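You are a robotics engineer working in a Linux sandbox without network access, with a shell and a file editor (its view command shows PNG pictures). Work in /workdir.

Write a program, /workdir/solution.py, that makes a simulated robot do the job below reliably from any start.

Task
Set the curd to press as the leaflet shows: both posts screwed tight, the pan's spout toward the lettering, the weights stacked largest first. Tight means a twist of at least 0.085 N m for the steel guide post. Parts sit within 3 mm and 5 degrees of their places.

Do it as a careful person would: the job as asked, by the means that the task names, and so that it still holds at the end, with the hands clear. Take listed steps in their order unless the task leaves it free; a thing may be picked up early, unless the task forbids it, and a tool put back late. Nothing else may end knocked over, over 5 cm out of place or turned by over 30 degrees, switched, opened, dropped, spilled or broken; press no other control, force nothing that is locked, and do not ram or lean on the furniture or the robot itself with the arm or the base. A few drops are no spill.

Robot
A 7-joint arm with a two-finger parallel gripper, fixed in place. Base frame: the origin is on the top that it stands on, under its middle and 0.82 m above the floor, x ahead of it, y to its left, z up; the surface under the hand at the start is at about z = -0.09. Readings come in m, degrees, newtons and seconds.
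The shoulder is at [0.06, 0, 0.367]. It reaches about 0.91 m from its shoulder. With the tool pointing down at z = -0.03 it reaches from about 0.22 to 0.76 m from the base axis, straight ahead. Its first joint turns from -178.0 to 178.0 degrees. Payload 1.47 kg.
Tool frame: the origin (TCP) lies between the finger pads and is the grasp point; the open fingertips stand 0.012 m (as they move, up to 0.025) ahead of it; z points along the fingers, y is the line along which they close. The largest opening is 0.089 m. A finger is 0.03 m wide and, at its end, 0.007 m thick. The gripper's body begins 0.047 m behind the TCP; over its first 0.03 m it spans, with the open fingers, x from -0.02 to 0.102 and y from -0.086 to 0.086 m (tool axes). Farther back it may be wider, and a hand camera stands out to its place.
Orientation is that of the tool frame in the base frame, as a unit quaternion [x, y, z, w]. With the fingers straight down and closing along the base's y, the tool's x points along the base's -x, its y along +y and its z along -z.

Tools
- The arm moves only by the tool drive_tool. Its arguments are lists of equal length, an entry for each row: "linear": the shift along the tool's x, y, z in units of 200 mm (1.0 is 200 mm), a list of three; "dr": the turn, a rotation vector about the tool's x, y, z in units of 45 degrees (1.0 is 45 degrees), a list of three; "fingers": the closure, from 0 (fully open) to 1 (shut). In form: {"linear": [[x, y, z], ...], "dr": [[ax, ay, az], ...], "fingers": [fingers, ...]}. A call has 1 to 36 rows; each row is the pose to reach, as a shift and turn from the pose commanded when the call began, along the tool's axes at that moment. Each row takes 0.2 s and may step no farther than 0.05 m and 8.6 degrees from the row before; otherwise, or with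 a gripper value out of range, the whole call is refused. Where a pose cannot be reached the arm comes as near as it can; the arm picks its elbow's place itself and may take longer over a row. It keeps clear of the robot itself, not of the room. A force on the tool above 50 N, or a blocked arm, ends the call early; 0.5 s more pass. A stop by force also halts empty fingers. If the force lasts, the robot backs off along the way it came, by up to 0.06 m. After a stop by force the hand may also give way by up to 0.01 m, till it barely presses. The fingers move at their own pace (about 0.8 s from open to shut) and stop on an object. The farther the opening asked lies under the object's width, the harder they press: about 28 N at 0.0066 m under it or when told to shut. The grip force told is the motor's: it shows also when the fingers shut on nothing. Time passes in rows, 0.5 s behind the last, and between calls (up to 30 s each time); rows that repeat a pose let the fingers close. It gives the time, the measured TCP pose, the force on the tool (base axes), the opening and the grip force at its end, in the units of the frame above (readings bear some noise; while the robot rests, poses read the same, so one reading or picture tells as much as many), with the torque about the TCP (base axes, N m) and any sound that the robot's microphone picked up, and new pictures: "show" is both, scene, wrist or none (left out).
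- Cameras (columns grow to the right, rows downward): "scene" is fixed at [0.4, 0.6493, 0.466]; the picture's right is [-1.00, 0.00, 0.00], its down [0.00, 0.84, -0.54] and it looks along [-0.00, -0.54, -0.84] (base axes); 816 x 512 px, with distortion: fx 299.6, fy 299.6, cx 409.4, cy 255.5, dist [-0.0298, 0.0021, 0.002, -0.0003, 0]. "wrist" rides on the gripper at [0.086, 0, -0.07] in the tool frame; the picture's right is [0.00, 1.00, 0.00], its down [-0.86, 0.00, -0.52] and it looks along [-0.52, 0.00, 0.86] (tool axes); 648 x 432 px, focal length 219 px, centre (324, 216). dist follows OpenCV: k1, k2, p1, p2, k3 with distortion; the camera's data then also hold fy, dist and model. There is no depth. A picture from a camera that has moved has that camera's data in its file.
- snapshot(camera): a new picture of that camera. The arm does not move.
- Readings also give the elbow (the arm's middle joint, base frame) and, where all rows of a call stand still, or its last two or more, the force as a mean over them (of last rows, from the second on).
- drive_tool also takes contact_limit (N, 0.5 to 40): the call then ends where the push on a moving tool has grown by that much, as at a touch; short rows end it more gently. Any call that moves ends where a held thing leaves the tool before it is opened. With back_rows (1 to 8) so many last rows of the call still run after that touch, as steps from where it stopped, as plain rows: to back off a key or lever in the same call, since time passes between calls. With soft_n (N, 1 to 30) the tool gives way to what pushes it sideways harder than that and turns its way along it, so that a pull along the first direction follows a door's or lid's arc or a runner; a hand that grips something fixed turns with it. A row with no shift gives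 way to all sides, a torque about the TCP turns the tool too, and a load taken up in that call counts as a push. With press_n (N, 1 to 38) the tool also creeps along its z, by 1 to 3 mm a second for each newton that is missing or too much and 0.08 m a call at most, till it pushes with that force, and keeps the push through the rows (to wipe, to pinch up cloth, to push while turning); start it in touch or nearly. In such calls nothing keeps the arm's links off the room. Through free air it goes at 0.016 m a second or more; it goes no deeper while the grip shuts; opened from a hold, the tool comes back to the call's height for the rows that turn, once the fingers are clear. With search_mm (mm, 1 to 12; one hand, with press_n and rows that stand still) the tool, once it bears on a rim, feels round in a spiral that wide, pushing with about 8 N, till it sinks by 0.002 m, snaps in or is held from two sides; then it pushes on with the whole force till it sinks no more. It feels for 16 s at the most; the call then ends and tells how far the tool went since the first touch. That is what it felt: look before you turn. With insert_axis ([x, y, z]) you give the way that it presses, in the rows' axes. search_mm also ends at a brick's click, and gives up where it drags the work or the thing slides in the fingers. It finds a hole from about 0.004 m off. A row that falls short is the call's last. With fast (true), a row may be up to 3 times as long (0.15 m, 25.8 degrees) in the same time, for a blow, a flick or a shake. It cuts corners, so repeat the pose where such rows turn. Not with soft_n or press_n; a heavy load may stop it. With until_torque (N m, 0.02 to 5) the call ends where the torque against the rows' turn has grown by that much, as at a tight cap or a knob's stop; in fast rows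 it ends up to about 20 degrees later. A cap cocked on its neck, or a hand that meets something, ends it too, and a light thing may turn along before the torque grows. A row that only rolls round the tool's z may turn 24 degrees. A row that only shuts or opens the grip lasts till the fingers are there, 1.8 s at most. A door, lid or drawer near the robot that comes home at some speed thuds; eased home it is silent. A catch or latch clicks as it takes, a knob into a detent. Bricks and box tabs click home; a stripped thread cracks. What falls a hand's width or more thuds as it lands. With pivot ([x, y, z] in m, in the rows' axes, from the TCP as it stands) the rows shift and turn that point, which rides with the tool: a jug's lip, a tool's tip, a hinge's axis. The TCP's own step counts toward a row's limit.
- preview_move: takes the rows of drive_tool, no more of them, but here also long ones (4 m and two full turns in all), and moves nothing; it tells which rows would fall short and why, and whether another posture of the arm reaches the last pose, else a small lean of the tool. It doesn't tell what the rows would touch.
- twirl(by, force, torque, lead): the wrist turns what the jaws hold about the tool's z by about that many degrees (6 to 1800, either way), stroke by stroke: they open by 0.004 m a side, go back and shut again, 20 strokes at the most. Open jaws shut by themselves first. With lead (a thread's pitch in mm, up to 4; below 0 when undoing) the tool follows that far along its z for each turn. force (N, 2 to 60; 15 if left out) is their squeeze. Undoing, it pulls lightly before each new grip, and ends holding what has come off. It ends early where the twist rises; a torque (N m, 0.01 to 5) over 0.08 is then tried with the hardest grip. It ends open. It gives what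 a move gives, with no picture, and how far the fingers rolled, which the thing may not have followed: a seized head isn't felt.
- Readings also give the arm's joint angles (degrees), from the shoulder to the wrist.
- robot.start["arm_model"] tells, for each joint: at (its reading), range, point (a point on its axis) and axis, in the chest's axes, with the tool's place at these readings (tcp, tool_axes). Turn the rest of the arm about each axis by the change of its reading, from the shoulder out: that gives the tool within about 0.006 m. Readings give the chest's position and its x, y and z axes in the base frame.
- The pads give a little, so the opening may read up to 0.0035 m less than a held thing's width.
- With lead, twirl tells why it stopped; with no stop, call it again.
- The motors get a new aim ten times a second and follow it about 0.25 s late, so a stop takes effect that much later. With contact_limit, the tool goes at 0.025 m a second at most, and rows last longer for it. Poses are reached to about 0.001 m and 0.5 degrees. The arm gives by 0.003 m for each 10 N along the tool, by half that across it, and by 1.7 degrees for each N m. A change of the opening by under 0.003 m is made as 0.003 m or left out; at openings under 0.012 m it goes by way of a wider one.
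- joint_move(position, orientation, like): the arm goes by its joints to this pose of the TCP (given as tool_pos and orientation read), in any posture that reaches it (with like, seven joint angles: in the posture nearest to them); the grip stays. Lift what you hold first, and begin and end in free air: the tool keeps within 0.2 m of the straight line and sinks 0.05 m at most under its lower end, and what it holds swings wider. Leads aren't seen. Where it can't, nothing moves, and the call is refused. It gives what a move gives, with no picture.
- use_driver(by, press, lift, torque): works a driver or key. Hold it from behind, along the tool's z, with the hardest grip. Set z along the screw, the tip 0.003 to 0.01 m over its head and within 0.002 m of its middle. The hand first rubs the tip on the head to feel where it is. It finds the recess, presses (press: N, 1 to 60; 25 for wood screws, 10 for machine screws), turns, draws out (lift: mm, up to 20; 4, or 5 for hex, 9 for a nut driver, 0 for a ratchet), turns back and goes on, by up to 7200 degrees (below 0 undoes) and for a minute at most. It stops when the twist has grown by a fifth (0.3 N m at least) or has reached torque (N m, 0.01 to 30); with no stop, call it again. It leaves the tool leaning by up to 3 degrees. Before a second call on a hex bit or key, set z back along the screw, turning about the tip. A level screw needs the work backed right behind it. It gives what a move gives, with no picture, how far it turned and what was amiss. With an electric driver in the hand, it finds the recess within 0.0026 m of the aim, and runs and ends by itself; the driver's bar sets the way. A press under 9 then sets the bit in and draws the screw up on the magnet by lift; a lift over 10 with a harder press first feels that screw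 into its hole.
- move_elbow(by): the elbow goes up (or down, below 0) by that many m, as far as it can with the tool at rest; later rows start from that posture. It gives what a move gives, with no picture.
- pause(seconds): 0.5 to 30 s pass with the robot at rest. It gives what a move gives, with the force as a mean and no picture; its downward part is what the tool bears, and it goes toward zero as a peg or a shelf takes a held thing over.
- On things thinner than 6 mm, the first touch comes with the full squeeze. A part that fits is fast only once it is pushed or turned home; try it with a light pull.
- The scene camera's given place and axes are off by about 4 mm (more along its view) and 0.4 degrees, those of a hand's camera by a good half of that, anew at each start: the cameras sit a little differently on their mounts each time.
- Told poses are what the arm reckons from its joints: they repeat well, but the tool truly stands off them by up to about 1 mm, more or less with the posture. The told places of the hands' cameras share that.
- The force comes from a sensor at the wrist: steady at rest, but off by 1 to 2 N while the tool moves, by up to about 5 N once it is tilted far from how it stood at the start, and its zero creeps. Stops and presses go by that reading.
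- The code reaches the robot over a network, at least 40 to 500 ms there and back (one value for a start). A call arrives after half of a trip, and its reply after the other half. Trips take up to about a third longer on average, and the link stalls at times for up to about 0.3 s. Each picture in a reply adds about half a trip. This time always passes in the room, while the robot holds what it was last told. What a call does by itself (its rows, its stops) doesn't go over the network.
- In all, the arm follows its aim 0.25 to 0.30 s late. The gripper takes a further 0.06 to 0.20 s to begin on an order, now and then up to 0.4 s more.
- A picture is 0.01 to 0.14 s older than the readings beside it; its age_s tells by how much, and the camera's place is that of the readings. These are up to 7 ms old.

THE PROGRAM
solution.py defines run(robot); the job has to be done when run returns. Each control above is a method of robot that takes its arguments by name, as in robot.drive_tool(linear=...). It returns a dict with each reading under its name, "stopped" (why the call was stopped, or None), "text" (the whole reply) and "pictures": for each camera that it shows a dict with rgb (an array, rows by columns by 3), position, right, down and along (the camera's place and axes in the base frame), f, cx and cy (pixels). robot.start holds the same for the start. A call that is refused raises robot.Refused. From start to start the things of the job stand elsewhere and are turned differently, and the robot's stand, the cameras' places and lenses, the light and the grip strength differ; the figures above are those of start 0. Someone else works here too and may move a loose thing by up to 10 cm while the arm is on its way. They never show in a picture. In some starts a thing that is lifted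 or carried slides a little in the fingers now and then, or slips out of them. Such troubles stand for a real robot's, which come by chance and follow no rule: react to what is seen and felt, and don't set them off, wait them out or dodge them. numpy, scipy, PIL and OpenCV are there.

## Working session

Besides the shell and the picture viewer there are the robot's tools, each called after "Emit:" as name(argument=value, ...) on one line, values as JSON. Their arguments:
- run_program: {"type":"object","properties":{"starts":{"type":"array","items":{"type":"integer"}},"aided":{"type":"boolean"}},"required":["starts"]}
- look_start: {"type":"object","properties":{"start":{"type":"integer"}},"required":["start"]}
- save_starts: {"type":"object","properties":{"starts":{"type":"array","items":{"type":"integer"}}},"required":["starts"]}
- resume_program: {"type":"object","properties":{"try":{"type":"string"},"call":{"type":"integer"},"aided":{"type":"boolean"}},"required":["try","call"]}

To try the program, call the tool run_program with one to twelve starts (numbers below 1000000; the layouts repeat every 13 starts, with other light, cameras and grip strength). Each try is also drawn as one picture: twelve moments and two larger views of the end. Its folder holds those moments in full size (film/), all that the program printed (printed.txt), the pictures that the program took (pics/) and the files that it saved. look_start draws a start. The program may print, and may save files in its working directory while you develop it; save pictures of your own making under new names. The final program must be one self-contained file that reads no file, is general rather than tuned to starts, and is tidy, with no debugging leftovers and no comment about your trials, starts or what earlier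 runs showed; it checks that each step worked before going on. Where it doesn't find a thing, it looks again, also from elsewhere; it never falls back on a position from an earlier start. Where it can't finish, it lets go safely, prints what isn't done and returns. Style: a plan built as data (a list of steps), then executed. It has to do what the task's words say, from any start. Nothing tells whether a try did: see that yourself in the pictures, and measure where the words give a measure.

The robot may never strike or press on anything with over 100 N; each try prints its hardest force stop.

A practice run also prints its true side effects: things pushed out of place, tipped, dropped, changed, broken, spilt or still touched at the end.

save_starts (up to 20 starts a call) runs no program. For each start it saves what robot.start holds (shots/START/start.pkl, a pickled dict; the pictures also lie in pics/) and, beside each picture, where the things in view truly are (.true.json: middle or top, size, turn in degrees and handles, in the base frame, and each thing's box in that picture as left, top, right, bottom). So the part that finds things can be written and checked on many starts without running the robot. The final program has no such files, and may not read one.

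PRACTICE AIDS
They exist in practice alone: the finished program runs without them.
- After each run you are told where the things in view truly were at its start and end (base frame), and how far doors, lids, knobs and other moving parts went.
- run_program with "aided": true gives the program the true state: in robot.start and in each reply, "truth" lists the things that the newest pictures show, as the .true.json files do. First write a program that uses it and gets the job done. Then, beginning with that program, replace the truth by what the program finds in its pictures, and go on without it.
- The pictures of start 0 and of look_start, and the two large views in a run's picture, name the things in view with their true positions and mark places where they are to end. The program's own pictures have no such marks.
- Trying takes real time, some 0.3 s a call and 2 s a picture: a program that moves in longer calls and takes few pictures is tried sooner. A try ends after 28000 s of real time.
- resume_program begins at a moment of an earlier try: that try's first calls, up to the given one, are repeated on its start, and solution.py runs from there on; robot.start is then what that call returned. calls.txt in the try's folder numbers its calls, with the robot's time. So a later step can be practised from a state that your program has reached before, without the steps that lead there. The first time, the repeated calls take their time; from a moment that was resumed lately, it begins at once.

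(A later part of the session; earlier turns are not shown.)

```bash
cd /workdir && cat src/10_geometry.py src/20_shapes.py src/30_arm.py
```

```text
import re
from collections import Counter
from contextlib import suppress
from copy import copy
from dataclasses import dataclass, field
from itertools import chain, repeat, takewhile

import cv2
import numpy as np
from scipy import ndimage
from scipy.spatial.transform import Rotation

MM = 0.001
DEG = np.pi / 180
UP = np.array([0.0, 0.0, 1.0])


class Trouble(Exception):
    """A step did not come off as meant."""


# A picture that shows too little to fit a shape to fails a step as well.
FAILURES = (Trouble, ValueError)


# ---------------------------------------------------------------- geometry

def unit(v):
    return v / np.linalg.norm(v, axis=-1, keepdims=True)


def wrap(angle):
    return (angle + np.pi) % (2 * np.pi) - np.pi


def turn(vector):
    return cv2.Rodrigues(np.asarray(vector, float))[0]


def turn_of(matrix):
    return Rotation.from_matrix(matrix).as_rotvec()


def heading(yaw):
    return np.array([np.cos(yaw), np.sin(yaw), 0.0])


@dataclass
class Pose:
    """A frame: its origin p and its axes, the columns of R."""
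    p: np.ndarray
    R: np.ndarray = field(default_factory=lambda: np.eye(3))

    def __matmul__(self, other):
        return Pose(self.place(other.p), self.R @ other.R)

    def place(self, local):
        return np.asarray(local) @ self.R.T + self.p

    def local(self, points):
        return (points - self.p) @ self.R

    def inverse(self):
        return Pose(-self.p @ self.R, self.R.T)

    def shifted(self, by):
        return Pose(self.p + by, self.R)

    def turned(self, vector, about):
        Q = turn(vector)
        return Pose(about + Q @ (self.p - about), Q @ self.R)

    @property
    def yaw(self):
        return np.arctan2(self.R[1, 0], self.R[0, 0])

    @property
    def lean(self):
        return np.arccos(min(1.0, abs(self.R[2, 2])))

    @property
    def fallen(self):
        return bool(self.lean > 45 * DEG)


def close(a, b, distance, angle):
    """Whether two poses differ by less than so many millimetres and degrees."""
    return np.linalg.norm(a.p - b.p) < distance * MM and np.linalg.norm(turn_of(a.R.T @ b.R)) < angle * DEG


def upright(p, yaw=0.0):
    return Pose(np.array(p, float), turn(yaw * UP))


def pointing_down(yaw, tilt=0.0):
    """Tool axes with the camera toward yaw; a tilt swings the fingers that way."""
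    return turn(yaw * UP) @ np.diag([1.0, -1.0, -1.0]) @ turn([0, tilt, 0])


@dataclass
class Solid:
    """A box, or a cylinder along z, about the origin of its pose."""
    pose: Pose
    half: np.ndarray
    round: bool = False

    def at(self, pose):
        return Solid(pose @ self.pose, self.half, self.round)

    def distance(self, points):
        local = self.pose.local(points)
        out = np.abs(local) - self.half
        if self.round:
            out[..., 0] = np.hypot(local[..., 0], local[..., 1]) - self.half[0]
            out = out[..., ::2]
        return np.linalg.norm(np.maximum(out, 0), axis=-1) + np.minimum(out.max(-1), 0)

    def hides(self, points, eye, slack=0.4 * MM):
        """Which points lie behind the solid as seen from eye."""
        a, half = self.pose.local(points), self.half - slack
        d = self.pose.local(eye) - a + 1e-12
        ends = np.stack([(-half - a) / d, (half - a) / d])
        enter, leave = ends.min(0), ends.max(0)
        if self.round:
            dd, ad = (d[:, :2] ** 2).sum(1), (a[:, :2] * d[:, :2]).sum(1)
            root = np.sqrt(np.maximum(ad ** 2 - dd * ((a[:, :2] ** 2).sum(1) - half[0] ** 2), 0))
            enter[:, 0], leave[:, 0] = (-ad - root) / dd, (-ad + root) / dd
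        return np.maximum(enter.max(1), 0) < np.minimum(leave.min(1), 1)

    def skin(self, pitch):
        """Points over the surface, about pitch apart."""
        spans = [np.linspace(-h, h, 2 + int(2 * h / pitch)) for h in self.half]
        if self.round:
            ring = np.linspace(0, 2 * np.pi, 8 + int(6 * self.half[0] / pitch), endpoint=False)
            grid = np.array([self.half[0] * heading(a) + z * UP for a in ring for z in spans[2]])
        else:
            grid = np.stack(np.meshgrid(*spans), -1).reshape(-1, 3)
            grid = grid[np.isclose(np.abs(grid), self.half).any(1)]
        return self.pose.place(grid)


def block(x, y, z):
    """A box from three spans in millimetres."""
    spans = np.sort(np.array([x, y, z], float)) * MM
    return Solid(Pose(spans.mean(1)), np.ptp(spans, axis=1) / 2)


def rod(radius, z, x=0, y=0):
    """An upright cylinder, in millimetres."""
    return Solid(Pose(np.array([x, y, np.mean(z)]) * MM), np.array([radius, radius, np.ptp(z) / 2]) * MM, True)


# ---------------------------------------------------------------- what the things look like

# Colours as log ratios (red to green, blue to green, green), less those of the table top.
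WOOD = (0.0, 0.0, 0.0)
SLATE = (-0.23, 0.36, -0.39)
BLUE = (-0.5, 0.61, -0.23)
CREAM = (-0.15, 0.28, 0.22)
WALNUT = (0.1, 0.08, -0.53)
IRON = (-0.16, 0.31, -0.62)
STEEL = (-0.17, 0.34, 0.15)
PINE = (-0.05, 0.05, 0.08)
PAPER = (-0.14, 0.27, -0.04)
BEECH = (0.08, -0.11, -0.18)


@dataclass(eq=False)
class Shape:
    """Solids that block sight and motion, edges (point, direction) and spots (point, colour)."""
    solids: list
    edges: np.ndarray
    spots: np.ndarray
    symmetry: float = 0.0

    def at(self, pose):
        return Shape([s.at(pose) for s in self.solids],
                     np.c_[pose.place(self.edges[:, :3]), self.edges[:, 3:] @ pose.R.T],
                     np.c_[pose.place(self.spots[:, :3]), self.spots[:, 3:]], self.symmetry)

    def __add__(self, other):
        return Shape(self.solids + other.solids, np.vstack([self.edges, other.edges]),
                     np.vstack([self.spots, other.spots]), self.symmetry)

    def squeezed(self, share):
        """Narrowed along y, as a soft thing is by the fingers."""
        edges = self.edges * (1, share, 1, 1, share, 1)
        return Shape(self.solids, np.c_[edges[:, :3], unit(edges[:, 3:])], self.spots, self.symmetry)

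    def from_above(self):
        """What shows of it from high above."""
        eye = self.middle + UP
        edges = self.contour(eye)
        hidden = np.any([s.hides(edges[:, :3], eye) for s in self.solids], axis=0)
        return Shape(self.solids, edges[~hidden], self.spots, 2 * np.pi)

    @property
    def radius(self):
        return np.hypot(*self.edges[:, :2].T).max()

    @property
    def middle(self):
        return (self.edges[:, :3].min(0) + self.edges[:, :3].max(0)) / 2

    def ends(self, pose):
        """A pose, and the same turned end for end."""
        return [pose, pose @ Pose(2 * self.middle, turn([np.pi, 0, 0]))]

    def turns(self, pose):
        """The poses in which it looks as at pose; for a round thing, some of them."""
        return [pose @ upright(np.zeros(3), yaw) for yaw in np.arange(0, 2 * np.pi - DEG, self.symmetry or 15 * DEG)]

    def like(self, pose, other):
        """Of the poses in which it looks as at pose, the one nearest to other."""
        yaw = (pose.inverse() @ other).yaw
        return pose @ upright(np.zeros(3), round(yaw / self.symmetry) * self.symmetry if self.symmetry else yaw)

    def contour(self, eye):
        """The edges, and the outlines of the round solids as seen from eye."""
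        rows = [self.edges]
        for s in self.solids:
            x, y, _ = s.pose.local(eye)
            if s.round and s.half[2] > 2 * MM and np.hypot(x, y) > 1.3 * s.half[0]:
                for side in (-1, 1):
                    rim = s.half[0] * heading(np.arctan2(y, x) + side * np.arccos(s.half[0] / np.hypot(x, y)))
                    rows.append(line(*s.pose.place([rim - s.half[2] * UP, rim + s.half[2] * UP])))
        return np.vstack(rows)


def line(a, b, pitch=3 * MM):
    count = max(1, round(np.linalg.norm(b - a) / pitch))
    share = (np.arange(count)[:, None] + 0.5) / count
    return np.c_[a + share * (b - a), np.tile(unit(b - a), (count, 1))]


def path(corners, z):
    """Edges along level corners, in millimetres."""
    corners = np.c_[corners, np.full(len(corners), z)] * MM
    return np.vstack([line(a, b) for a, b in zip(corners, corners[1:])])


def frame(x, y, z):
    return path([(x, y), (-x, y), (-x, -y), (x, -y), (x, y)], z)


def ring(radius, z, x=0, y=0):
    angles = np.linspace(0, 2 * np.pi, max(16, round(2 * radius)), endpoint=False)
    return np.array([np.r_[(radius * heading(a) + (x, y, z)) * MM, heading(a + np.pi / 2)] for a in angles])


def patch(colour, xs, ys, z):
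    return np.array([(x * MM, y * MM, z * MM, *colour) for x in xs for y in ys])


def band(colour, radius, z):
    return np.array([(*(radius * heading(a) + z * UP) * MM, *colour) for a in np.arange(0, 360, 30) * DEG])


def shape(solids, edges, spots, symmetry=0):
    """Symmetry is the turn, in degrees, after which a thing looks the same; 0 for a round one."""
    return Shape(solids, np.vstack(edges), np.vstack(spots), symmetry * DEG)


def weight_shape(radius, height):
    return shape([rod(radius - 0.15, (0.5, height - 0.2))],
                 [ring(radius - 0.4, height - 0.5), ring(7.6, height), ring(radius - 0.25, 0.9)],
                 [band(IRON, radius - 6, height)])


def pan_shape():
    def rim(a):
        return path([(8, -a), (a, -a), (a, a), (-a, a), (-a, -a), (-8, -a)], 22)
    walls = [block((-48, 48), (side * 45.3, side * 48), (0, 22)) for side in (-1, 1)]
    walls += [block((side * 45.3, side * 48), (-48, 48), (0, 22)) for side in (-1, 1)]
    return shape(walls + [block((-48, 48), (-48, 48), (0, 4)), block((-8, 8), (-74, -48), (4, 12.5)), rod(25, (4, 10))],
                 [rim(47.8), rim(45.2), frame(47.2, 47.2, 0), frame(45.2, 45.2, 4), ring(24.8, 10),
                  path([(7.7, -48), (7.7, -73), (-7.7, -73), (-7.7, -48)], 12.5)],
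                 [band(BLUE, 18, 10), patch(BLUE, (-2, 2), (-68, -63, -58), 12.6)], 360)


def leaflet_shape():
    face = Solid(Pose(np.array([0, -21.5, 132]) * MM, turn([-29 * DEG, 0, 0])), np.array([210, 1.5, 152]) * MM)
    corners = face.pose.place(np.array([(1, -1, 1), (-1, -1, 1), (-1, -1, -1), (1, -1, -1), (1, -1, 1)]) * face.half)
    props = [block((-200, 200), (y, 96), (0, 1.6 * (y + 96))) for y in (-60, -20, 20)]
    spots = [patch(PAPER, (-202, 202), [0.554 * z - 99], z) for z in range(10, 260, 30)]
    spots += [patch(WOOD, (-222, 222), [0.554 * z - 99], z) for z in range(0, 70, 10)]
    spots += [patch(PAPER, (-120, -40, 40, 120), [0.554 * z - 99], z) for z in (10, 130, 250)]
    return shape([face] + props, [line(a, b, 6 * MM) for a, b in zip(corners, corners[1:])],
                 spots + [patch(WOOD, range(-200, 201, 50), [-110], 0)], 360)


STUDS = (-85, 85)
RACK_HOLES = (-30, 30)
BASE = shape([block((-110, 110), (-65, 65), (0, 24.4))] + [rod(3.9, (27, 38), x) for x in STUDS],
             [frame(109.8, 64.9, 24.4), frame(109.8, 64.9, 0), frame(49, 49, 24.4)]
             + [ring(11, 27, x) for x in STUDS] + [ring(3, 39, x) for x in STUDS],
             [patch(SLATE, (-100, -62, 62, 100), (-54, -27, 27, 54), 24.4)], 180)
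POST = shape([rod(8, (0, 157))], [ring(5.6, 160), ring(8, 0)], [band(STEEL, 2.5, 160)])
RACK = shape([block((-55, 55), (-32, 32), (0, 36))], [frame(55, 32, 35.7), frame(55, 32, 0)],
             [patch(PINE, (-45, -15, 15, 45), (-22, 22), 36)], 180)
PAN = pan_shape()
CURD = shape([rod(25.6, (8, 36)), rod(22.5, (0, 40))], [ring(23.7, 40), ring(25.3, 1.7)], [band(CREAM, 16, 40)])
HOOP = shape([rod(30.5, (0, 70))], [ring(30.5, 70), ring(28, 70), ring(30.5, 0.5)], [band(CREAM, 29.2, 70)])
FOLLOWER = shape([rod(26.2, (0.6, 11.6)), rod(13, (11.6, 55.6))],
                 [ring(26.1, 11.4), ring(26.2, 0.9), ring(12.6, 55.4), ring(12.9, 12.9)], [band(WOOD, 8, 56)])
BAR = shape([block((-106, 106), (-22, 22), (0, 15.8)), rod(6, (15.8, 98))],
            [frame(105.8, 21.8, 15.8), frame(105.8, 21.8, 0.4), ring(3.6, 100)] + [ring(8.8, 15.8, x) for x in STUDS],
            [patch(WALNUT, (-101, -65, -35, 35, 65, 101), (-14, 14), 15.8)], 180)
LARGE, MEDIUM, SMALL = weight_shape(29, 28), weight_shape(25, 23), weight_shape(21, 22)
COASTER = shape([rod(44, (0, 6))], [ring(44, 6)], [band(CREAM, 32, 6)])
LEAFLET = leaflet_shape()


# ---------------------------------------------------------------- the robot's body

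OPEN = 0.0889
CAMERA, SIGHT = np.array([0.086, 0.0, -0.07]), np.array([-0.516, 0.0, 0.857])
STAND = [block((-140, 140), (-220, 220), (0, 100)), rod(65, (100, 400), x=60)]
MAST = 115 * DEG  # where the mast on the stand bars the first joint


def fingertip(width):
    """How far the fingertips stand ahead of the TCP at this opening."""
    return np.sqrt(0.055 ** 2 - (width / 2 - 0.009) ** 2) - 0.030


def finger_solids(width):
    gap, tip = width / 2 / MM, fingertip(width) / MM
    return [solid for side in (-1, 1) for solid in (
        block((-15, 15), (side * gap, side * (gap + 8)), (tip - 22, tip)),
        block((-16, 16), (side * gap, side * (gap + 16)), (tip - 42, tip - 22)),
        block((-17, 17), (side * (gap + 4), side * (gap + 34)), (tip - 58, tip - 42)),
        block((-19, 19), (side * 20, side * max(gap + 42, 66)), (-95, tip - 58)))]


HAND_BODY = [block((-21, 21), (-50, 50), (-70, -47)), block((-30, 30), (-50, 50), (-100, -70)),
             block((-38, 38), (-50, 50), (-170, -100)), block((72, 110), (-16, 16), (-100, -58)),
             block((35, 75), (-8, 8), (-135, -90)), block((-62, -30), (-20, 20), (-130, -88))]


class Arm:
    """Kinematics of the arm, with the elbow kept on top."""

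    def __init__(self, start):
        model = start["arm_model"]
        chest = Pose(np.array(start["chest position"]), np.array(start["chest axes"]).T)
        self.zero, self.range = np.radians(model["at"]), np.radians(model["range"])
        self.range[0, 1] = MAST
        self.points = chest.place(model["point"])
        self.axes = unit(np.array(model["axis"])) @ chest.R.T
        tool_axes = Rotation.from_matrix(np.array(model["tool_axes"]).T).as_matrix()
        self.tool = chest @ Pose(np.array(model["tcp"]), tool_axes)
        self.shoulder = self.points[0]

    def polar(self, p):
        """Bearing and distance of a place, seen from above the shoulder."""
        x, y = (p - self.shoulder)[:2]
        return np.arctan2(y, x), np.hypot(x, y)

    def at_polar(self, bearing, distance, z):
        return np.r_[self.shoulder[:2], z] + distance * heading(bearing)

    def forward(self, q):
        R, t = np.eye(3), np.zeros(3)
        points, axes = np.empty((7, 3)), np.empty((7, 3))
        for i in range(7):
            points[i], axes[i] = R @ self.points[i] + t, R @ self.axes[i]
            R = R @ turn(self.axes[i] * (q[i] - self.zero[i]))
            t = points[i] - R @ self.points[i]
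        return Pose(t, R) @ self.tool, points, axes

    def posture(self, pose):
        """Joint angles for a tool pose, with arm and forearm rolled least; None where it is out of easy reach."""
        bearing, distance = self.polar(pose.p)
        q = np.array([bearing, 2.2 * distance - 0.4, 0, 3.5 - 3.2 * distance, 0, 0.6, 0])
        q[6] = wrap(self.forward(q)[0].yaw - pose.yaw)
        rolls, ease = np.array([0, 0, 1, 0, 1, 0, 0]), np.array([10, 10, 1, 10, 1, 10, 10])
        for _ in range(30):
            tool, points, axes = self.forward(q)
            error = np.r_[pose.p - tool.p, 0.3 * cv2.Rodrigues(pose.R @ tool.R.T)[0].ravel()]
            J = np.vstack([np.cross(axes, tool.p - points).T, 0.3 * axes.T])
            back = -0.7 * rolls * q
            step = back + ease * (J.T @ np.linalg.solve((J * ease) @ J.T + 1e-5 * np.eye(6), error - J @ back))
            if np.linalg.norm(error) < 0.3 * MM and np.abs(step).max() < DEG:
                q[6] = wrap(q[6])
                inside = np.all(np.abs(q - self.range.mean(1)) < np.ptp(self.range, axis=1) / 2 - 4 * DEG)
                return q if inside and q[3] > 33 * DEG and np.abs(rolls * q).max() < 75 * DEG else None
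            q += step * min(1, 0.4 / np.abs(step).max())
            q[3] = max(q[3], 28 * DEG)
        return None

    def can_rise(self, pose, by):
        """Whether the tool can go straight up from a pose, with little roll of arm and forearm."""
        low, high = self.posture(pose), self.posture(pose.shifted(by * UP))
        return low is not None and high is not None and np.abs(high - low)[[2, 4]].max() < 25 * DEG

    def links(self, q):
        """Centres and radii of balls that cover the upper arm, the forearm and the wrist."""
        _, points, axes = self.forward(q)
        forearm, wrist, flange = points[4] - 0.26 * axes[4], points[4], points[6]
        side, motor = wrist - 0.055 * axes[5], flange - 0.09 * axes[6]
        links = [(points[1], points[2], 0.06), (points[2], points[3], 0.06), (points[3], forearm, 0.055),
                 (forearm, wrist, 0.055), (side - 0.09 * axes[4], side, 0.045),
                 (wrist, motor, 0.055), (motor, flange, 0.045)]
        return np.vstack([np.linspace(a, b, 6) for a, b, _ in links]), np.repeat([radius for *_, radius in links], 6)
```

```bash
cd /workdir && cat src/50_bench.py src/60_hand.py
```

```text
# ---------------------------------------------------------------- the things and where they are

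def spread(level, up, lean, yaw):
    """How far a thing may be off, in millimetres and degrees."""
    return np.r_[np.array([level, level, up]) * MM, np.array([lean, lean, yaw]) * DEG]


ON_TABLE, PROPPED, ANYHOW = spread(10, 0.7, 0.1, 5), spread(10, 5, 3, 5), spread(10, 5, 6, 6)
LENGTHWISE = ANYHOW * (1.8, 0.4, 1.2, 1, 1, 0.5)
# In the fingers: along the pads, across them and up, then about these three.
HELD = np.array([1.5 * MM, 0.6 * MM, 0.7 * MM, 0.4 * DEG, 1.2 * DEG, 1.5 * DEG])
SLID = np.array([2.5 * MM, 0.6 * MM, 11 * MM, 0.6 * DEG, 11 * DEG, 4 * DEG])
SWUNG = SLID * (1, 1, 1, 1, 3, 1)
# The merit that it takes to find a thing, and to confirm it where it is known to be.
SEEN, FAINT = 0.42, 0.28


def slant(tool):
    """The cost of not pointing straight down."""
    return tool.lean / (10 * DEG) + (tool.lean / (45 * DEG)) ** 2


@dataclass
class Grip:
    """How a part is taken, in millimetres in its own frame.

    The fingers close on it at height or, if it has fallen over, at one of the spare heights. Their tips pass that point by depth, but
    stay above lowest. A soft part is held at a set opening.
    """
    width: float
    height: float
    depth: float
    lowest: float = 3.0
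    spare: tuple = ()
    opening: float = 0.0
    places: tuple = tuple((0, 0, yaw, 0.0) for yaw in range(0, 360, 15))

    @property
    def approach(self):
        return min(OPEN, (self.width + 21) * MM)

    @property
    def parting(self):
        return (self.width + 12) * MM

    @property
    def shut(self):
        return self.opening or self.width

    def grasps(self, tilt, pose, level):
        """Tool poses in the frame of a part at pose, at this tilt to it and clear of what it rests on, after their costs.

        At the slant that reaches farthest, the fingers may also stop short of the middle.
        """
        for rank, height in enumerate(pose.fallen and self.spare or [self.height]):
            depth = min(self.depth, (height - self.lowest - 15 * abs(np.sin(tilt))) / np.cos(tilt)) * MM
            for x, y, yaw, cost in self.places if depth > -4 * MM else ():
                tool = pose @ Pose(np.array([x, y, height]) * MM, pointing_down(yaw * DEG, tilt))
                sideways, across, down = -tool.R[2]
                if down > 0.55 and abs(across) < 0.25:
                    below = tool.p[2] - level
                    below = min(below, max(self.width / 2, 10) * MM) if pose.fallen else below
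                    back = fingertip(self.width * MM) - min(depth, (below - 2.2 * MM - 15 * MM * abs(sideways)) / down)
                    cost += 2 * rank + 15 * abs(across) + slant(tool)
                    for short in (0, 9, 18) if 40 * DEG < tool.lean < 50 * DEG else (0,):
                        drawn = tool.shifted(-short * MM * tool.R[:, 2] * (1, 1, 0))
                        yield cost + short, pose.inverse() @ drawn @ Pose(-back * UP)


def pan_walls():
    """Places on the pan's walls, clear of its corners and its spout."""
    return tuple((*(turn(wall * DEG * UP) @ (along, 46.6, 0))[:2], wall + flip, abs(along) / 10)
                 for wall in (0, 90, 180, 270) for flip in (0, 180)
                 for along in ((-27, 27) if wall == 180 else (-26, -13, 0, 13, 26)))


@dataclass(eq=False)
class Thing:
    """Its pose is None till it is found. Its seat is its pose on the base, once it is set.

    Toppled is the angle by which it lies when it has fallen over, and flank its colour then, if that differs.
    A reversible part serves either way up. Lost is where it left the fingers.
    """
    name: str
    shape: Shape
    grip: Grip = None
    cell: float = 2 * MM
    toppled: float = None
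    flank: tuple = None
    reversible: bool = False
    leeway: np.ndarray = field(default_factory=ON_TABLE.copy)
    pose: Pose = None
    seat: Pose = None
    lost: np.ndarray = None

    @property
    def form(self):
        return self.shape.at(self.pose)

    @property
    def ready(self):
        """Whether it can go to its place without being stood up first."""
        return self.shape is POST or not self.pose.fallen

    def looks(self, pose):
        """Its shape at a pose. Lying on its side, it has its spots along the top of its solids."""
        form = self.shape.at(pose)
        if pose.fallen:
            shares = np.linspace(-0.8, 0.8, 9)[:, None]
            spine = np.vstack([s.pose.place(shares * s.half * np.eye(3)[2 * s.round])
                               for s in form.solids[:2 if self.flank else 1]]) + 0.1 * UP
            for _ in range(4):
                spine -= np.min([s.distance(spine) for s in form.solids], axis=0)[:, None] * UP
            form.spots = np.c_[spine, np.tile(self.flank or form.spots[0, 3:], (len(spine), 1))]
        return form

    def rests(self):
        """The ways it may come to rest, as poses over a level surface's origin."""
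        rests = [Pose(np.zeros(3))]
        if self.toppled:
            lying = self.shape.at(Pose(np.zeros(3), turn([self.toppled * DEG, 0, 0])))
            rests.append(Pose(-np.r_[lying.middle[:2], lying.edges[:, 2].min()], turn([self.toppled * DEG, 0, 0])))
        return rests


def make_things():
    across_bar = tuple((0, 0, yaw, abs(np.cos(yaw * DEG))) for yaw in range(0, 360, 15))
    things = [Thing("base", BASE, cell=3 * MM), Thing("rack", RACK, cell=3 * MM), Thing("curd stand", COASTER),
              Thing("pan", PAN, Grip(2.7, 15, 7, lowest=6.5, places=pan_walls()), cell=3 * MM),
              Thing("curd", CURD, Grip(51, 26, 14, lowest=9, opening=45), toppled=90, reversible=True, leeway=spread(10, 2, 4, 1)),
              Thing("hoop", HOOP, Grip(61, 57, 13, spare=(57, 40)), toppled=90, reversible=True),
              Thing("follower", FOLLOWER, Grip(26, 43, 13, lowest=14), toppled=106.5, flank=BEECH),
              Thing("bar", BAR, Grip(12, 80, 15, lowest=18, spare=(50, 70, 88), places=across_bar), cell=3 * MM, toppled=101),
              Thing("large weight", LARGE, Grip(58, 24, 4.5), toppled=90, reversible=True),
              Thing("medium weight", MEDIUM, Grip(50, 15, 8), toppled=90, reversible=True),
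              Thing("small weight", SMALL, Grip(42, 14, 8), toppled=90, reversible=True)]
    things += [Thing(name, POST, Grip(16, 134, 17, spare=(88, 68, 108, 48, 138, 22)), toppled=90, leeway=spread(3, 0.2, 0.5, 1))
               for name in ("first post", "second post")]
    things += [Thing(name, LEAFLET, cell=5 * MM, leeway=spread(10, 2, 1, 5)) for name in ("leaflet", "other leaflet")]
    return {thing.name: thing for thing in things}


class Bench:
    """What is known of the table and the things on it."""

    def __init__(self, start):
        picture = start["pictures"]["wrist"]
        self.mount = Pose((np.array(picture["position"]) - start["tool_pos"]) @ camera_axes(picture))
        self.level, self.table, self.relief = start["tool_pos"][2] - 0.24, None, None
        self.things, self.first_views = make_things(), []
        self.base, self.rack = self.things["base"], self.things["rack"]

    def all_of(self, form):
        return [thing for thing in self.things.values() if thing.shape is form]

    def rack_holes(self):
        return [upright(self.rack.pose.place([x * MM, 0, 8 * MM])) for x in RACK_HOLES]

    def stands(self, thing):
        """Whether a part is upright and down on the table, its stand or its rack."""
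        return thing.pose.lean < 8 * DEG and thing.pose.p[2] < self.level + 15 * MM

    def solids(self, *but):
        there = [t for t in self.things.values() if t.pose and t.lost is None and t not in but]
        return [solid.at(t.pose) for t in there for solid in t.shape.solids]

    def obstacles(self, *but):
        """The clutter first, which is only roughly known, then the table and the things."""
        table = Solid(Pose((self.level - 1) * UP), np.array([3.0, 3.0, 1.0]))
        return [self.relief or table, table] + self.solids(*but)

    def merit(self, thing, pose, views):
        """From 0 to 1: how well the views bear out that the thing is at pose."""
        edges, colour = agreement(views, thing.looks(pose), self.table, self.solids(thing))
        return edges * np.sqrt(colour)

    def refine(self, thing, pose, views, leeway, rounds=()):
        """The best supported pose near the given one, after its merit. The leeway's x is the way the part leans."""
        frame = upright(pose.place(thing.shape.middle), np.arctan2(pose.R[1, 2], pose.R[0, 2]))
        inside = frame.inverse() @ pose
        form, others = thing.shape.at(inside), self.solids(thing)

        def judge(fitted):
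            return self.merit(thing, fitted @ inside, views)

        frame = fit(views, form, frame, leeway, (8, 6, 4, 3, 2, 2), others)
        best = judge(frame), frame
        if rounds:
            best = max(best, explore(views, form, frame, leeway, judge, rounds, others), key=mark)
        elif 0.22 < best[0] < 0.55:
            near = np.minimum(leeway, 1.5 * thing.cell / np.repeat([1, form.radius], 3))
            best = max(best, explore(views, form, frame, near, judge, (8,), others), key=mark)
        return best[0], best[1] @ inside

    def hollow(self, views, pose):
        """Above 0 where the views show a dark hole in the foot of a post at pose, below 0 where they show none."""
        points, solids = pose.place(ring(1.5, -0.5)[:, :3]), self.solids()
        shades = np.concatenate([tint(sample(v.image, v.project(points[v.shows(points, solids)])))[:, 2] for v in views])
        return self.table[2] - 1.1 - shades.min() if len(shades) else 0

    def taken(self, thing, pose):
        """Whether a pose sinks into the table or clashes with a thing that the part does not fit into."""
        form = thing.shape.at(pose)
        points = np.vstack([s.skin(0.03) for s in form.solids] + [s.pose.p for s in form.solids])
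        nested = {POST: [self.rack], RACK: self.all_of(POST)}.get(thing.shape, [])
        foot = form.edges[:, 2].min() - self.level
        if foot > 15 * MM and not pose.fallen:
            nested += [t for t in self.things.values() if t is self.base or t.seat and t.shape is not thing.shape]
        return foot < -5 * MM or any(
            other.distance(points).min() < -5 * MM or any(s.distance(other.pose.p) < -5 * MM for s in form.solids)
            for other in self.solids(thing, *nested))

    def search(self, things, views, centre, half, least=SEEN):
        """Look for things that stand on the table about centre, the best supported first. Returns those not found."""
        scans, fits, found = {}, {}, []
        for thing in things:
            if thing.cell not in scans:
                scans[thing.cell] = Scan(views, Grid(centre, half, thing.cell), self.level, self.table)
            if thing.shape not in fits:
                starts = scans[thing.cell].candidates(thing.shape, 25 if thing.shape is LEAFLET else 4)
                fits[thing.shape] = [self.refine(thing, pose, views, thing.leeway) for pose in starts + [thing.pose] if pose]
            found += [(merit, thing, pose) for merit, pose in fits[thing.shape]]
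        missing = list(things)
        for merit, thing, pose in sorted(found, key=mark, reverse=True):
            if thing in missing and merit > least and not self.taken(thing, pose):
                thing.pose = pose
                missing.remove(thing)
        return missing

    def seek(self, thing, views, centre, half, hints):
        """Look for a part that may have fallen over, or onto something. Returns its merit, pose and leeway.

        What the first views already showed at a place does not count.
        """
        misleading = [t for t in self.all_of(LEAFLET) + self.all_of(thing.shape) if t.pose and t is not thing]
        views = [view.without(s for t in misleading for s in t.form.solids) for view in views]
        grid, starts = Grid(centre, half, max(thing.cell, half / 200)), [(pose, ON_TABLE) for pose in [thing.pose] + hints]
        for height in np.array([0, 12, 24, 34]) * MM:
            scan = Scan(views, grid, self.level + height, self.table)
            for rest in thing.rests():
                poses = scan.candidates(thing.looks(rest).from_above() if rest.fallen else thing.shape, 3 if height else 8)
                starts += [(pose @ rest, PROPPED if height else ON_TABLE) for pose in poses]

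        def tried(start, leeway, rounds=()):
            merit, pose = self.refine(thing, start, views, leeway, rounds)
            old = 1 if self.taken(thing, pose) else max(0, self.merit(thing, pose, self.first_views))
            return merit - old - 0.06 * (leeway is not ON_TABLE), pose, leeway

        found = sorted((tried(*start) for start in starts), key=mark, reverse=True)
        if found[0][0] < 0.6:
            found += [tried(pose, ANYHOW, (24, 12, 6)) for _, pose, _ in found[:4]]
        return max(found, key=mark)

    def in_fingers(self, thing, hold, view, width):
        """How well the view shows a held part, and its pose in the tool's frame."""
        across = view.tool.R[:, 1]
        along = unit(np.cross(across, UP))
        pads = Pose(view.tool.place((fingertip(width) - 0.01) * UP), np.c_[along, across, np.cross(along, across)])
        inside = pads.inverse() @ view.tool @ hold
        form = thing.shape.at(inside).squeezed(thing.grip.shut / thing.grip.width)

        def judge(fitted):
            """A part slides or swings down in the fingers rather than up."""
            moved = pads.inverse() @ fitted
            swung_out = abs(moved.R[0] @ form.middle) - abs(form.middle[0])
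            doubt = 0.02 * np.abs(np.r_[moved.p, turn_of(moved.R)] / SLID).sum() + 0.03 * max(moved.p[2] / MM, 0)
            doubt += np.clip(0.02 * swung_out / MM, 0, 0.1)
            return agreement([view], form.at(fitted), self.table)[0] - doubt

        fits = [(drop, fit([view], form, pads @ Pose(-drop * MM * UP), HELD, (6, 4, 3, 2, 2))) for drop in (0, 2.5, 5)]
        best = max(((judge(fitted) - 0.01 * drop, fitted) for drop, fitted in fits), key=mark)
        for leeway, enough in ((SLID, 0.7), (SWUNG, 0.45)):
            if best[0] < enough:
                slid = explore([view], form, pads @ Pose(-0.011 * UP), leeway, judge, (90, 30, 12))
                if slid[0] > best[0] + 0.08 and not close(slid[1], pads, 3, 3):
                    best = slid
        return best[0], view.tool.inverse() @ best[1] @ inside

    def press(self):
        """The base with all that is set on it, as one shape."""
        return sum((t.shape.at(t.seat) for t in self.things.values() if t.seat), BASE)

    def follow_press(self, views, starts, hidden_by=()):
        """The base's pose as the views have it near one of the starts, or None. The parts on it follow."""
        shape = self.press()
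        poses = [fit(views, shape, start, spread(3, 0.7, 0.1, 1), (8, 6, 4, 3, 2, 2), hidden_by) for start in starts]
        edges, pose = max(((agreement(views, form.at(p), self.table, [*shape.at(p).solids, *hidden_by])[0], p)
                           for p in poses for form in (shape, BASE)), key=mark)
        if edges < 0.5:
            return None
        self.base.pose = upright(np.r_[pose.p[:2], self.level], pose.yaw)
        for thing in self.things.values():
            if thing.seat:
                thing.pose = self.base.pose @ thing.seat
        return pose


# ---------------------------------------------------------------- moving

def plumb(a, b):
    """Whether one pose lies straight over the other, turned alike."""
    return np.hypot(*(a.p - b.p)[:2]) < 3 * MM and np.linalg.norm(turn_of(a.R.T @ b.R)) < 2 * DEG


class Hand:
    """Moves the tool clear of what the bench is known to hold, and takes pictures."""

    def __init__(self, robot, bench):
        self.robot, self.bench, self.arm = robot, bench, Arm(robot.start)
        self.reading = robot.start
        self.aim = self.pose
        self.asked = OPEN
        self.held, self.hold = None, None
        self.shunned = []

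    @property
    def pose(self):
        return Pose(np.array(self.reading["tool_pos"]), Rotation.from_quat(self.reading["orientation"]).as_matrix())

    @property
    def joints(self):
        return np.radians(self.reading["joint angles"])

    @property
    def width(self):
        return self.reading["width"]

    @property
    def stopped(self):
        return self.reading["stopped"] or ""

    @property
    def empty(self):
        return self.width < 1 * MM or self.reading["grasp_force"] < 0.6

    def call(self, control, aim=None, **arguments):
        """Run a control of the robot. Tells whether the tool stands at aim afterwards."""
        try:
            self.reading = getattr(self.robot, control)(**arguments)
            if "left the tool" in self.stopped:
                self.reading = self.robot.pause(seconds=1)
        except self.robot.Refused as refusal:
            raise self.shun(aim or self.pose, f"{control} was refused: {refusal}") from None
        arrived = bool(aim) and not self.stopped and close(aim, self.pose, 4, 2)
        self.aim = aim if arrived else self.pose
        if self.held and self.empty:
            self.held.lost = (self.pose @ self.hold).p
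            self.release()
            raise Trouble("it slipped out of the fingers")
        return arrived

    def rows(self, poses, **options):
        steps = [self.aim.inverse() @ pose for pose in poses]
        return self.call("drive_tool", poses[-1], linear=[(s.p / 0.2).tolist() for s in steps],
                         dr=[(turn_of(s.R) / (45 * DEG)).tolist() for s in steps],
                         fingers=[float(np.clip(1 - self.asked / OPEN, 0, 1))] * len(steps), show="none", **options)

    def slide(self, goal, step=15 * MM, **options):
        """A straight move. Tells whether it got there."""
        shift, twist = goal.p - self.aim.p, turn_of(goal.R @ self.aim.R.T)
        count = int(min(35, max(np.linalg.norm(shift) / step, np.linalg.norm(twist) / (4 * DEG))) + 1)
        shares = (np.arange(count) + 1) / count
        return self.rows([Pose(self.aim.p + k * shift, turn(k * twist) @ self.aim.R) for k in shares], **options)

    def rise(self, by, **options):
        return self.slide(self.aim.shifted(by * UP), **options)

    def jaws(self, width):
        self.asked = float(np.clip(width, 0, OPEN))
        self.rows([self.aim] * 3)

    def open(self, width):
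        """Set the empty fingers to an opening, first rising till there is room for it."""
        points, solids = self.pose.place(self.skin(width)), self.bench.solids()
        cramped = (any(s.distance(points + by * UP).min() < 4 * MM for s in solids) for by in np.arange(12) * 0.02)
        by = 0.02 * sum(takewhile(bool, cramped))
        if by and width > self.width:
            self.rise(by)
        self.jaws(width)

    def release(self):
        thing, self.held = self.held, None
        self.jaws(thing.grip.parting)

    def look(self):
        picture = self.robot.snapshot(camera="wrist")["pictures"]["wrist"]
        return View(picture, self.pose, self.width, self.bench.mount)

    def skin(self, width, load=()):
        """Points over the hand and its load, in the tool's frame."""
        return np.vstack([s.skin(8 * MM) for s in finger_solids(width) + HAND_BODY + list(load)])

    def gaps(self, q, skin, obstacles):
        """The distance of hand and arm from each obstacle, and from the robot's stand."""
        points = self.arm.forward(q)[0].place(skin)
        balls, radii = self.arm.links(q)
        middle = (points.min(0) + points.max(0)) / 2
        extent = np.linalg.norm(points - middle, axis=1).max()
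        gaps = []
        for solid, first in [(s, 0) for s in obstacles] + [(s, -12) for s in STAND]:
            gap = (solid.distance(balls[first:]) - radii[first:]).min()
            near = solid.distance(middle) < extent + 0.03
            gaps.append(min(gap, solid.distance(points).min()) if near else gap)
        return np.array(gaps)

    def cost(self, pose, skin, obstacles, least):
        """How cramped a tool pose is; infinite where it is out of reach or too near a known thing."""
        q = self.arm.posture(pose)
        if q is None:
            return np.inf
        gaps = self.gaps(q, skin, obstacles)
        if gaps[1:].min() < least:
            return np.inf
        crowding = np.clip(1 - gaps / 0.025, 0, 2) ** 2
        failures = sum(close(pose, Pose(np.r_[bad.p[:2], pose.p[2]], bad.R), 30, 25) for bad in self.shunned)
        strain = q ** 2 @ (0, 0, 3, 0, 1, 0, 0.1) + max(q[3] / DEG - 166, 0) / 2
        return 4 * crowding[2:].sum() + crowding[0] + strain + 10 * failures

    def shun(self, pose, why):
        """Note that a tool pose gave trouble, so that another is chosen the next time."""
        self.shunned.append(pose)
        return Trouble(why)

    def raised(self, pose, level):
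        """A pose within reach over the given one, at this level; the pose itself if there is none."""
        bearing, distance = self.arm.polar(pose.p)
        for out, R in ((distance, pose.R), (np.clip(distance, 0.27, 0.66), pose.R),
                       (np.clip(distance, 0.27, 0.66), pointing_down(pose.yaw))):
            via = Pose(self.arm.at_polar(bearing, out, level), R)
            if level > pose.p[2] + 2 * MM and self.arm.posture(via) is not None:
                return via
        return pose

    def route(self, goal, margin):
        """Poses to pass on the lowest way to goal that keeps the margin, or None."""
        start, end = (self.pose, self.joints), (goal, self.arm.posture(goal))
        if end[1] is None:
            return None
        skin = self.skin(self.width, self.held.shape.at(self.hold).solids if self.held else ())
        obstacles, marks = self.bench.obstacles(self.held), np.array([np.zeros(3), CAMERA])
        ends = [(pose.place(marks), self.gaps(q, skin, obstacles) - 3 * MM) for pose, q in (start, end)]

        def free(q):
            """Right over an end, the hand may come as near to things as it does there."""
            here = self.arm.forward(q)[0].place(marks)
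            needed = [gaps + 0.3 * np.hypot(*(here - there).T[:2]).max() for there, gaps in ends]
            return np.all(self.gaps(q, skin, obstacles) > np.minimum(np.minimum(*needed), margin))

        def clear(first, second):
            (a, qa), (b, qb) = first, second
            if plumb(a, b):
                way = [self.arm.posture(Pose(p, b.R)) for p in np.linspace(a.p, b.p, 2 + int(abs(a.p[2] - b.p[2]) / 0.03))]
                return all(q is not None and free(q) for q in way[1:])
            way = np.linspace(qa, qb, 2 + int(np.abs((qb - qa) * (1, 1, 1, 1, 0.5, 0.5, 0.4)).max() / (2 * DEG)))
            tcp = np.array([self.arm.forward(q)[0].p for q in way])
            return tcp[:, 2].min() > min(a.p[2], b.p[2]) - 0.04 and all(map(free, way[1:])) \
                and np.linalg.norm(tcp - np.linspace(a.p, b.p, len(tcp)), axis=1).max() < 0.17

        if clear(start, end):
            return [goal]
        for level in np.arange(min(self.pose.p[2], goal.p[2]) + 0.025, self.bench.level + 0.52, 0.025):
            up, over = [[(top, self.arm.posture(top))] if top is not pose else []
                        for pose in (start[0], goal) for top in [self.raised(pose, level)]]
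            halfway = self.raised(self.arm.forward((([start] + up)[-1][1] + (over + [end])[0][1]) / 2)[0], level)
            for between in ([], [(halfway, self.arm.posture(halfway))]):
                stops = [start] + up + between + over + [end]
                if all(q is not None for _, q in stops) and all(map(clear, stops, stops[1:])):
                    return [pose for pose, _ in stops[1:]]
        return None

    def swing(self, goal, q):
        """Go to goal by the joints, in the posture nearest to q."""
        return self.call("joint_move", goal, position=goal.p.tolist(), like=np.degrees(q).tolist(),
                         orientation=Rotation.from_matrix(goal.R).as_quat().tolist())

    def unroll(self):
        """Bring an elbow that stands out to the side on top, in short swings about the place of the tool."""
        p, rolled = self.pose.p, self.joints
        on_top = self.arm.posture(Pose(p, pointing_down(self.arm.polar(p)[0])))
        for q in np.linspace(rolled, on_top, 1 + int(abs(rolled[2]) / (25 * DEG)))[1:] if on_top is not None else ():
            self.swing(Pose(p, pointing_down(self.arm.forward(q)[0].yaw)), q)

    def stops(self, goal):
        for margin in (0.035, 0.02, 0.008):
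            stops = self.route(goal, margin)
            if stops:
                return stops
        raise self.shun(goal, "there is no clear way")

    def go(self, stop):
        """One leg of a route; short legs and those straight down stop at a touch. It is resumed if nothing stopped it."""
        for _ in range(3):
            if plumb(self.aim, stop) and stop.p[2] > self.aim.p[2]:
                arrived = self.slide(stop)
            elif plumb(self.aim, stop) or close(self.aim, stop, 40, 15):
                arrived = self.slide(stop, step=5 * MM, contact_limit=6)
            else:
                arrived = self.swing(stop, self.arm.posture(stop))
            if arrived:
                return
            if self.stopped or np.linalg.norm(self.reading["force"]) > 6:
                break
        raise self.shun(stop, "a move ended early")

    def travel(self, goal):
        for stop in self.stops(goal):
            self.go(stop)
```

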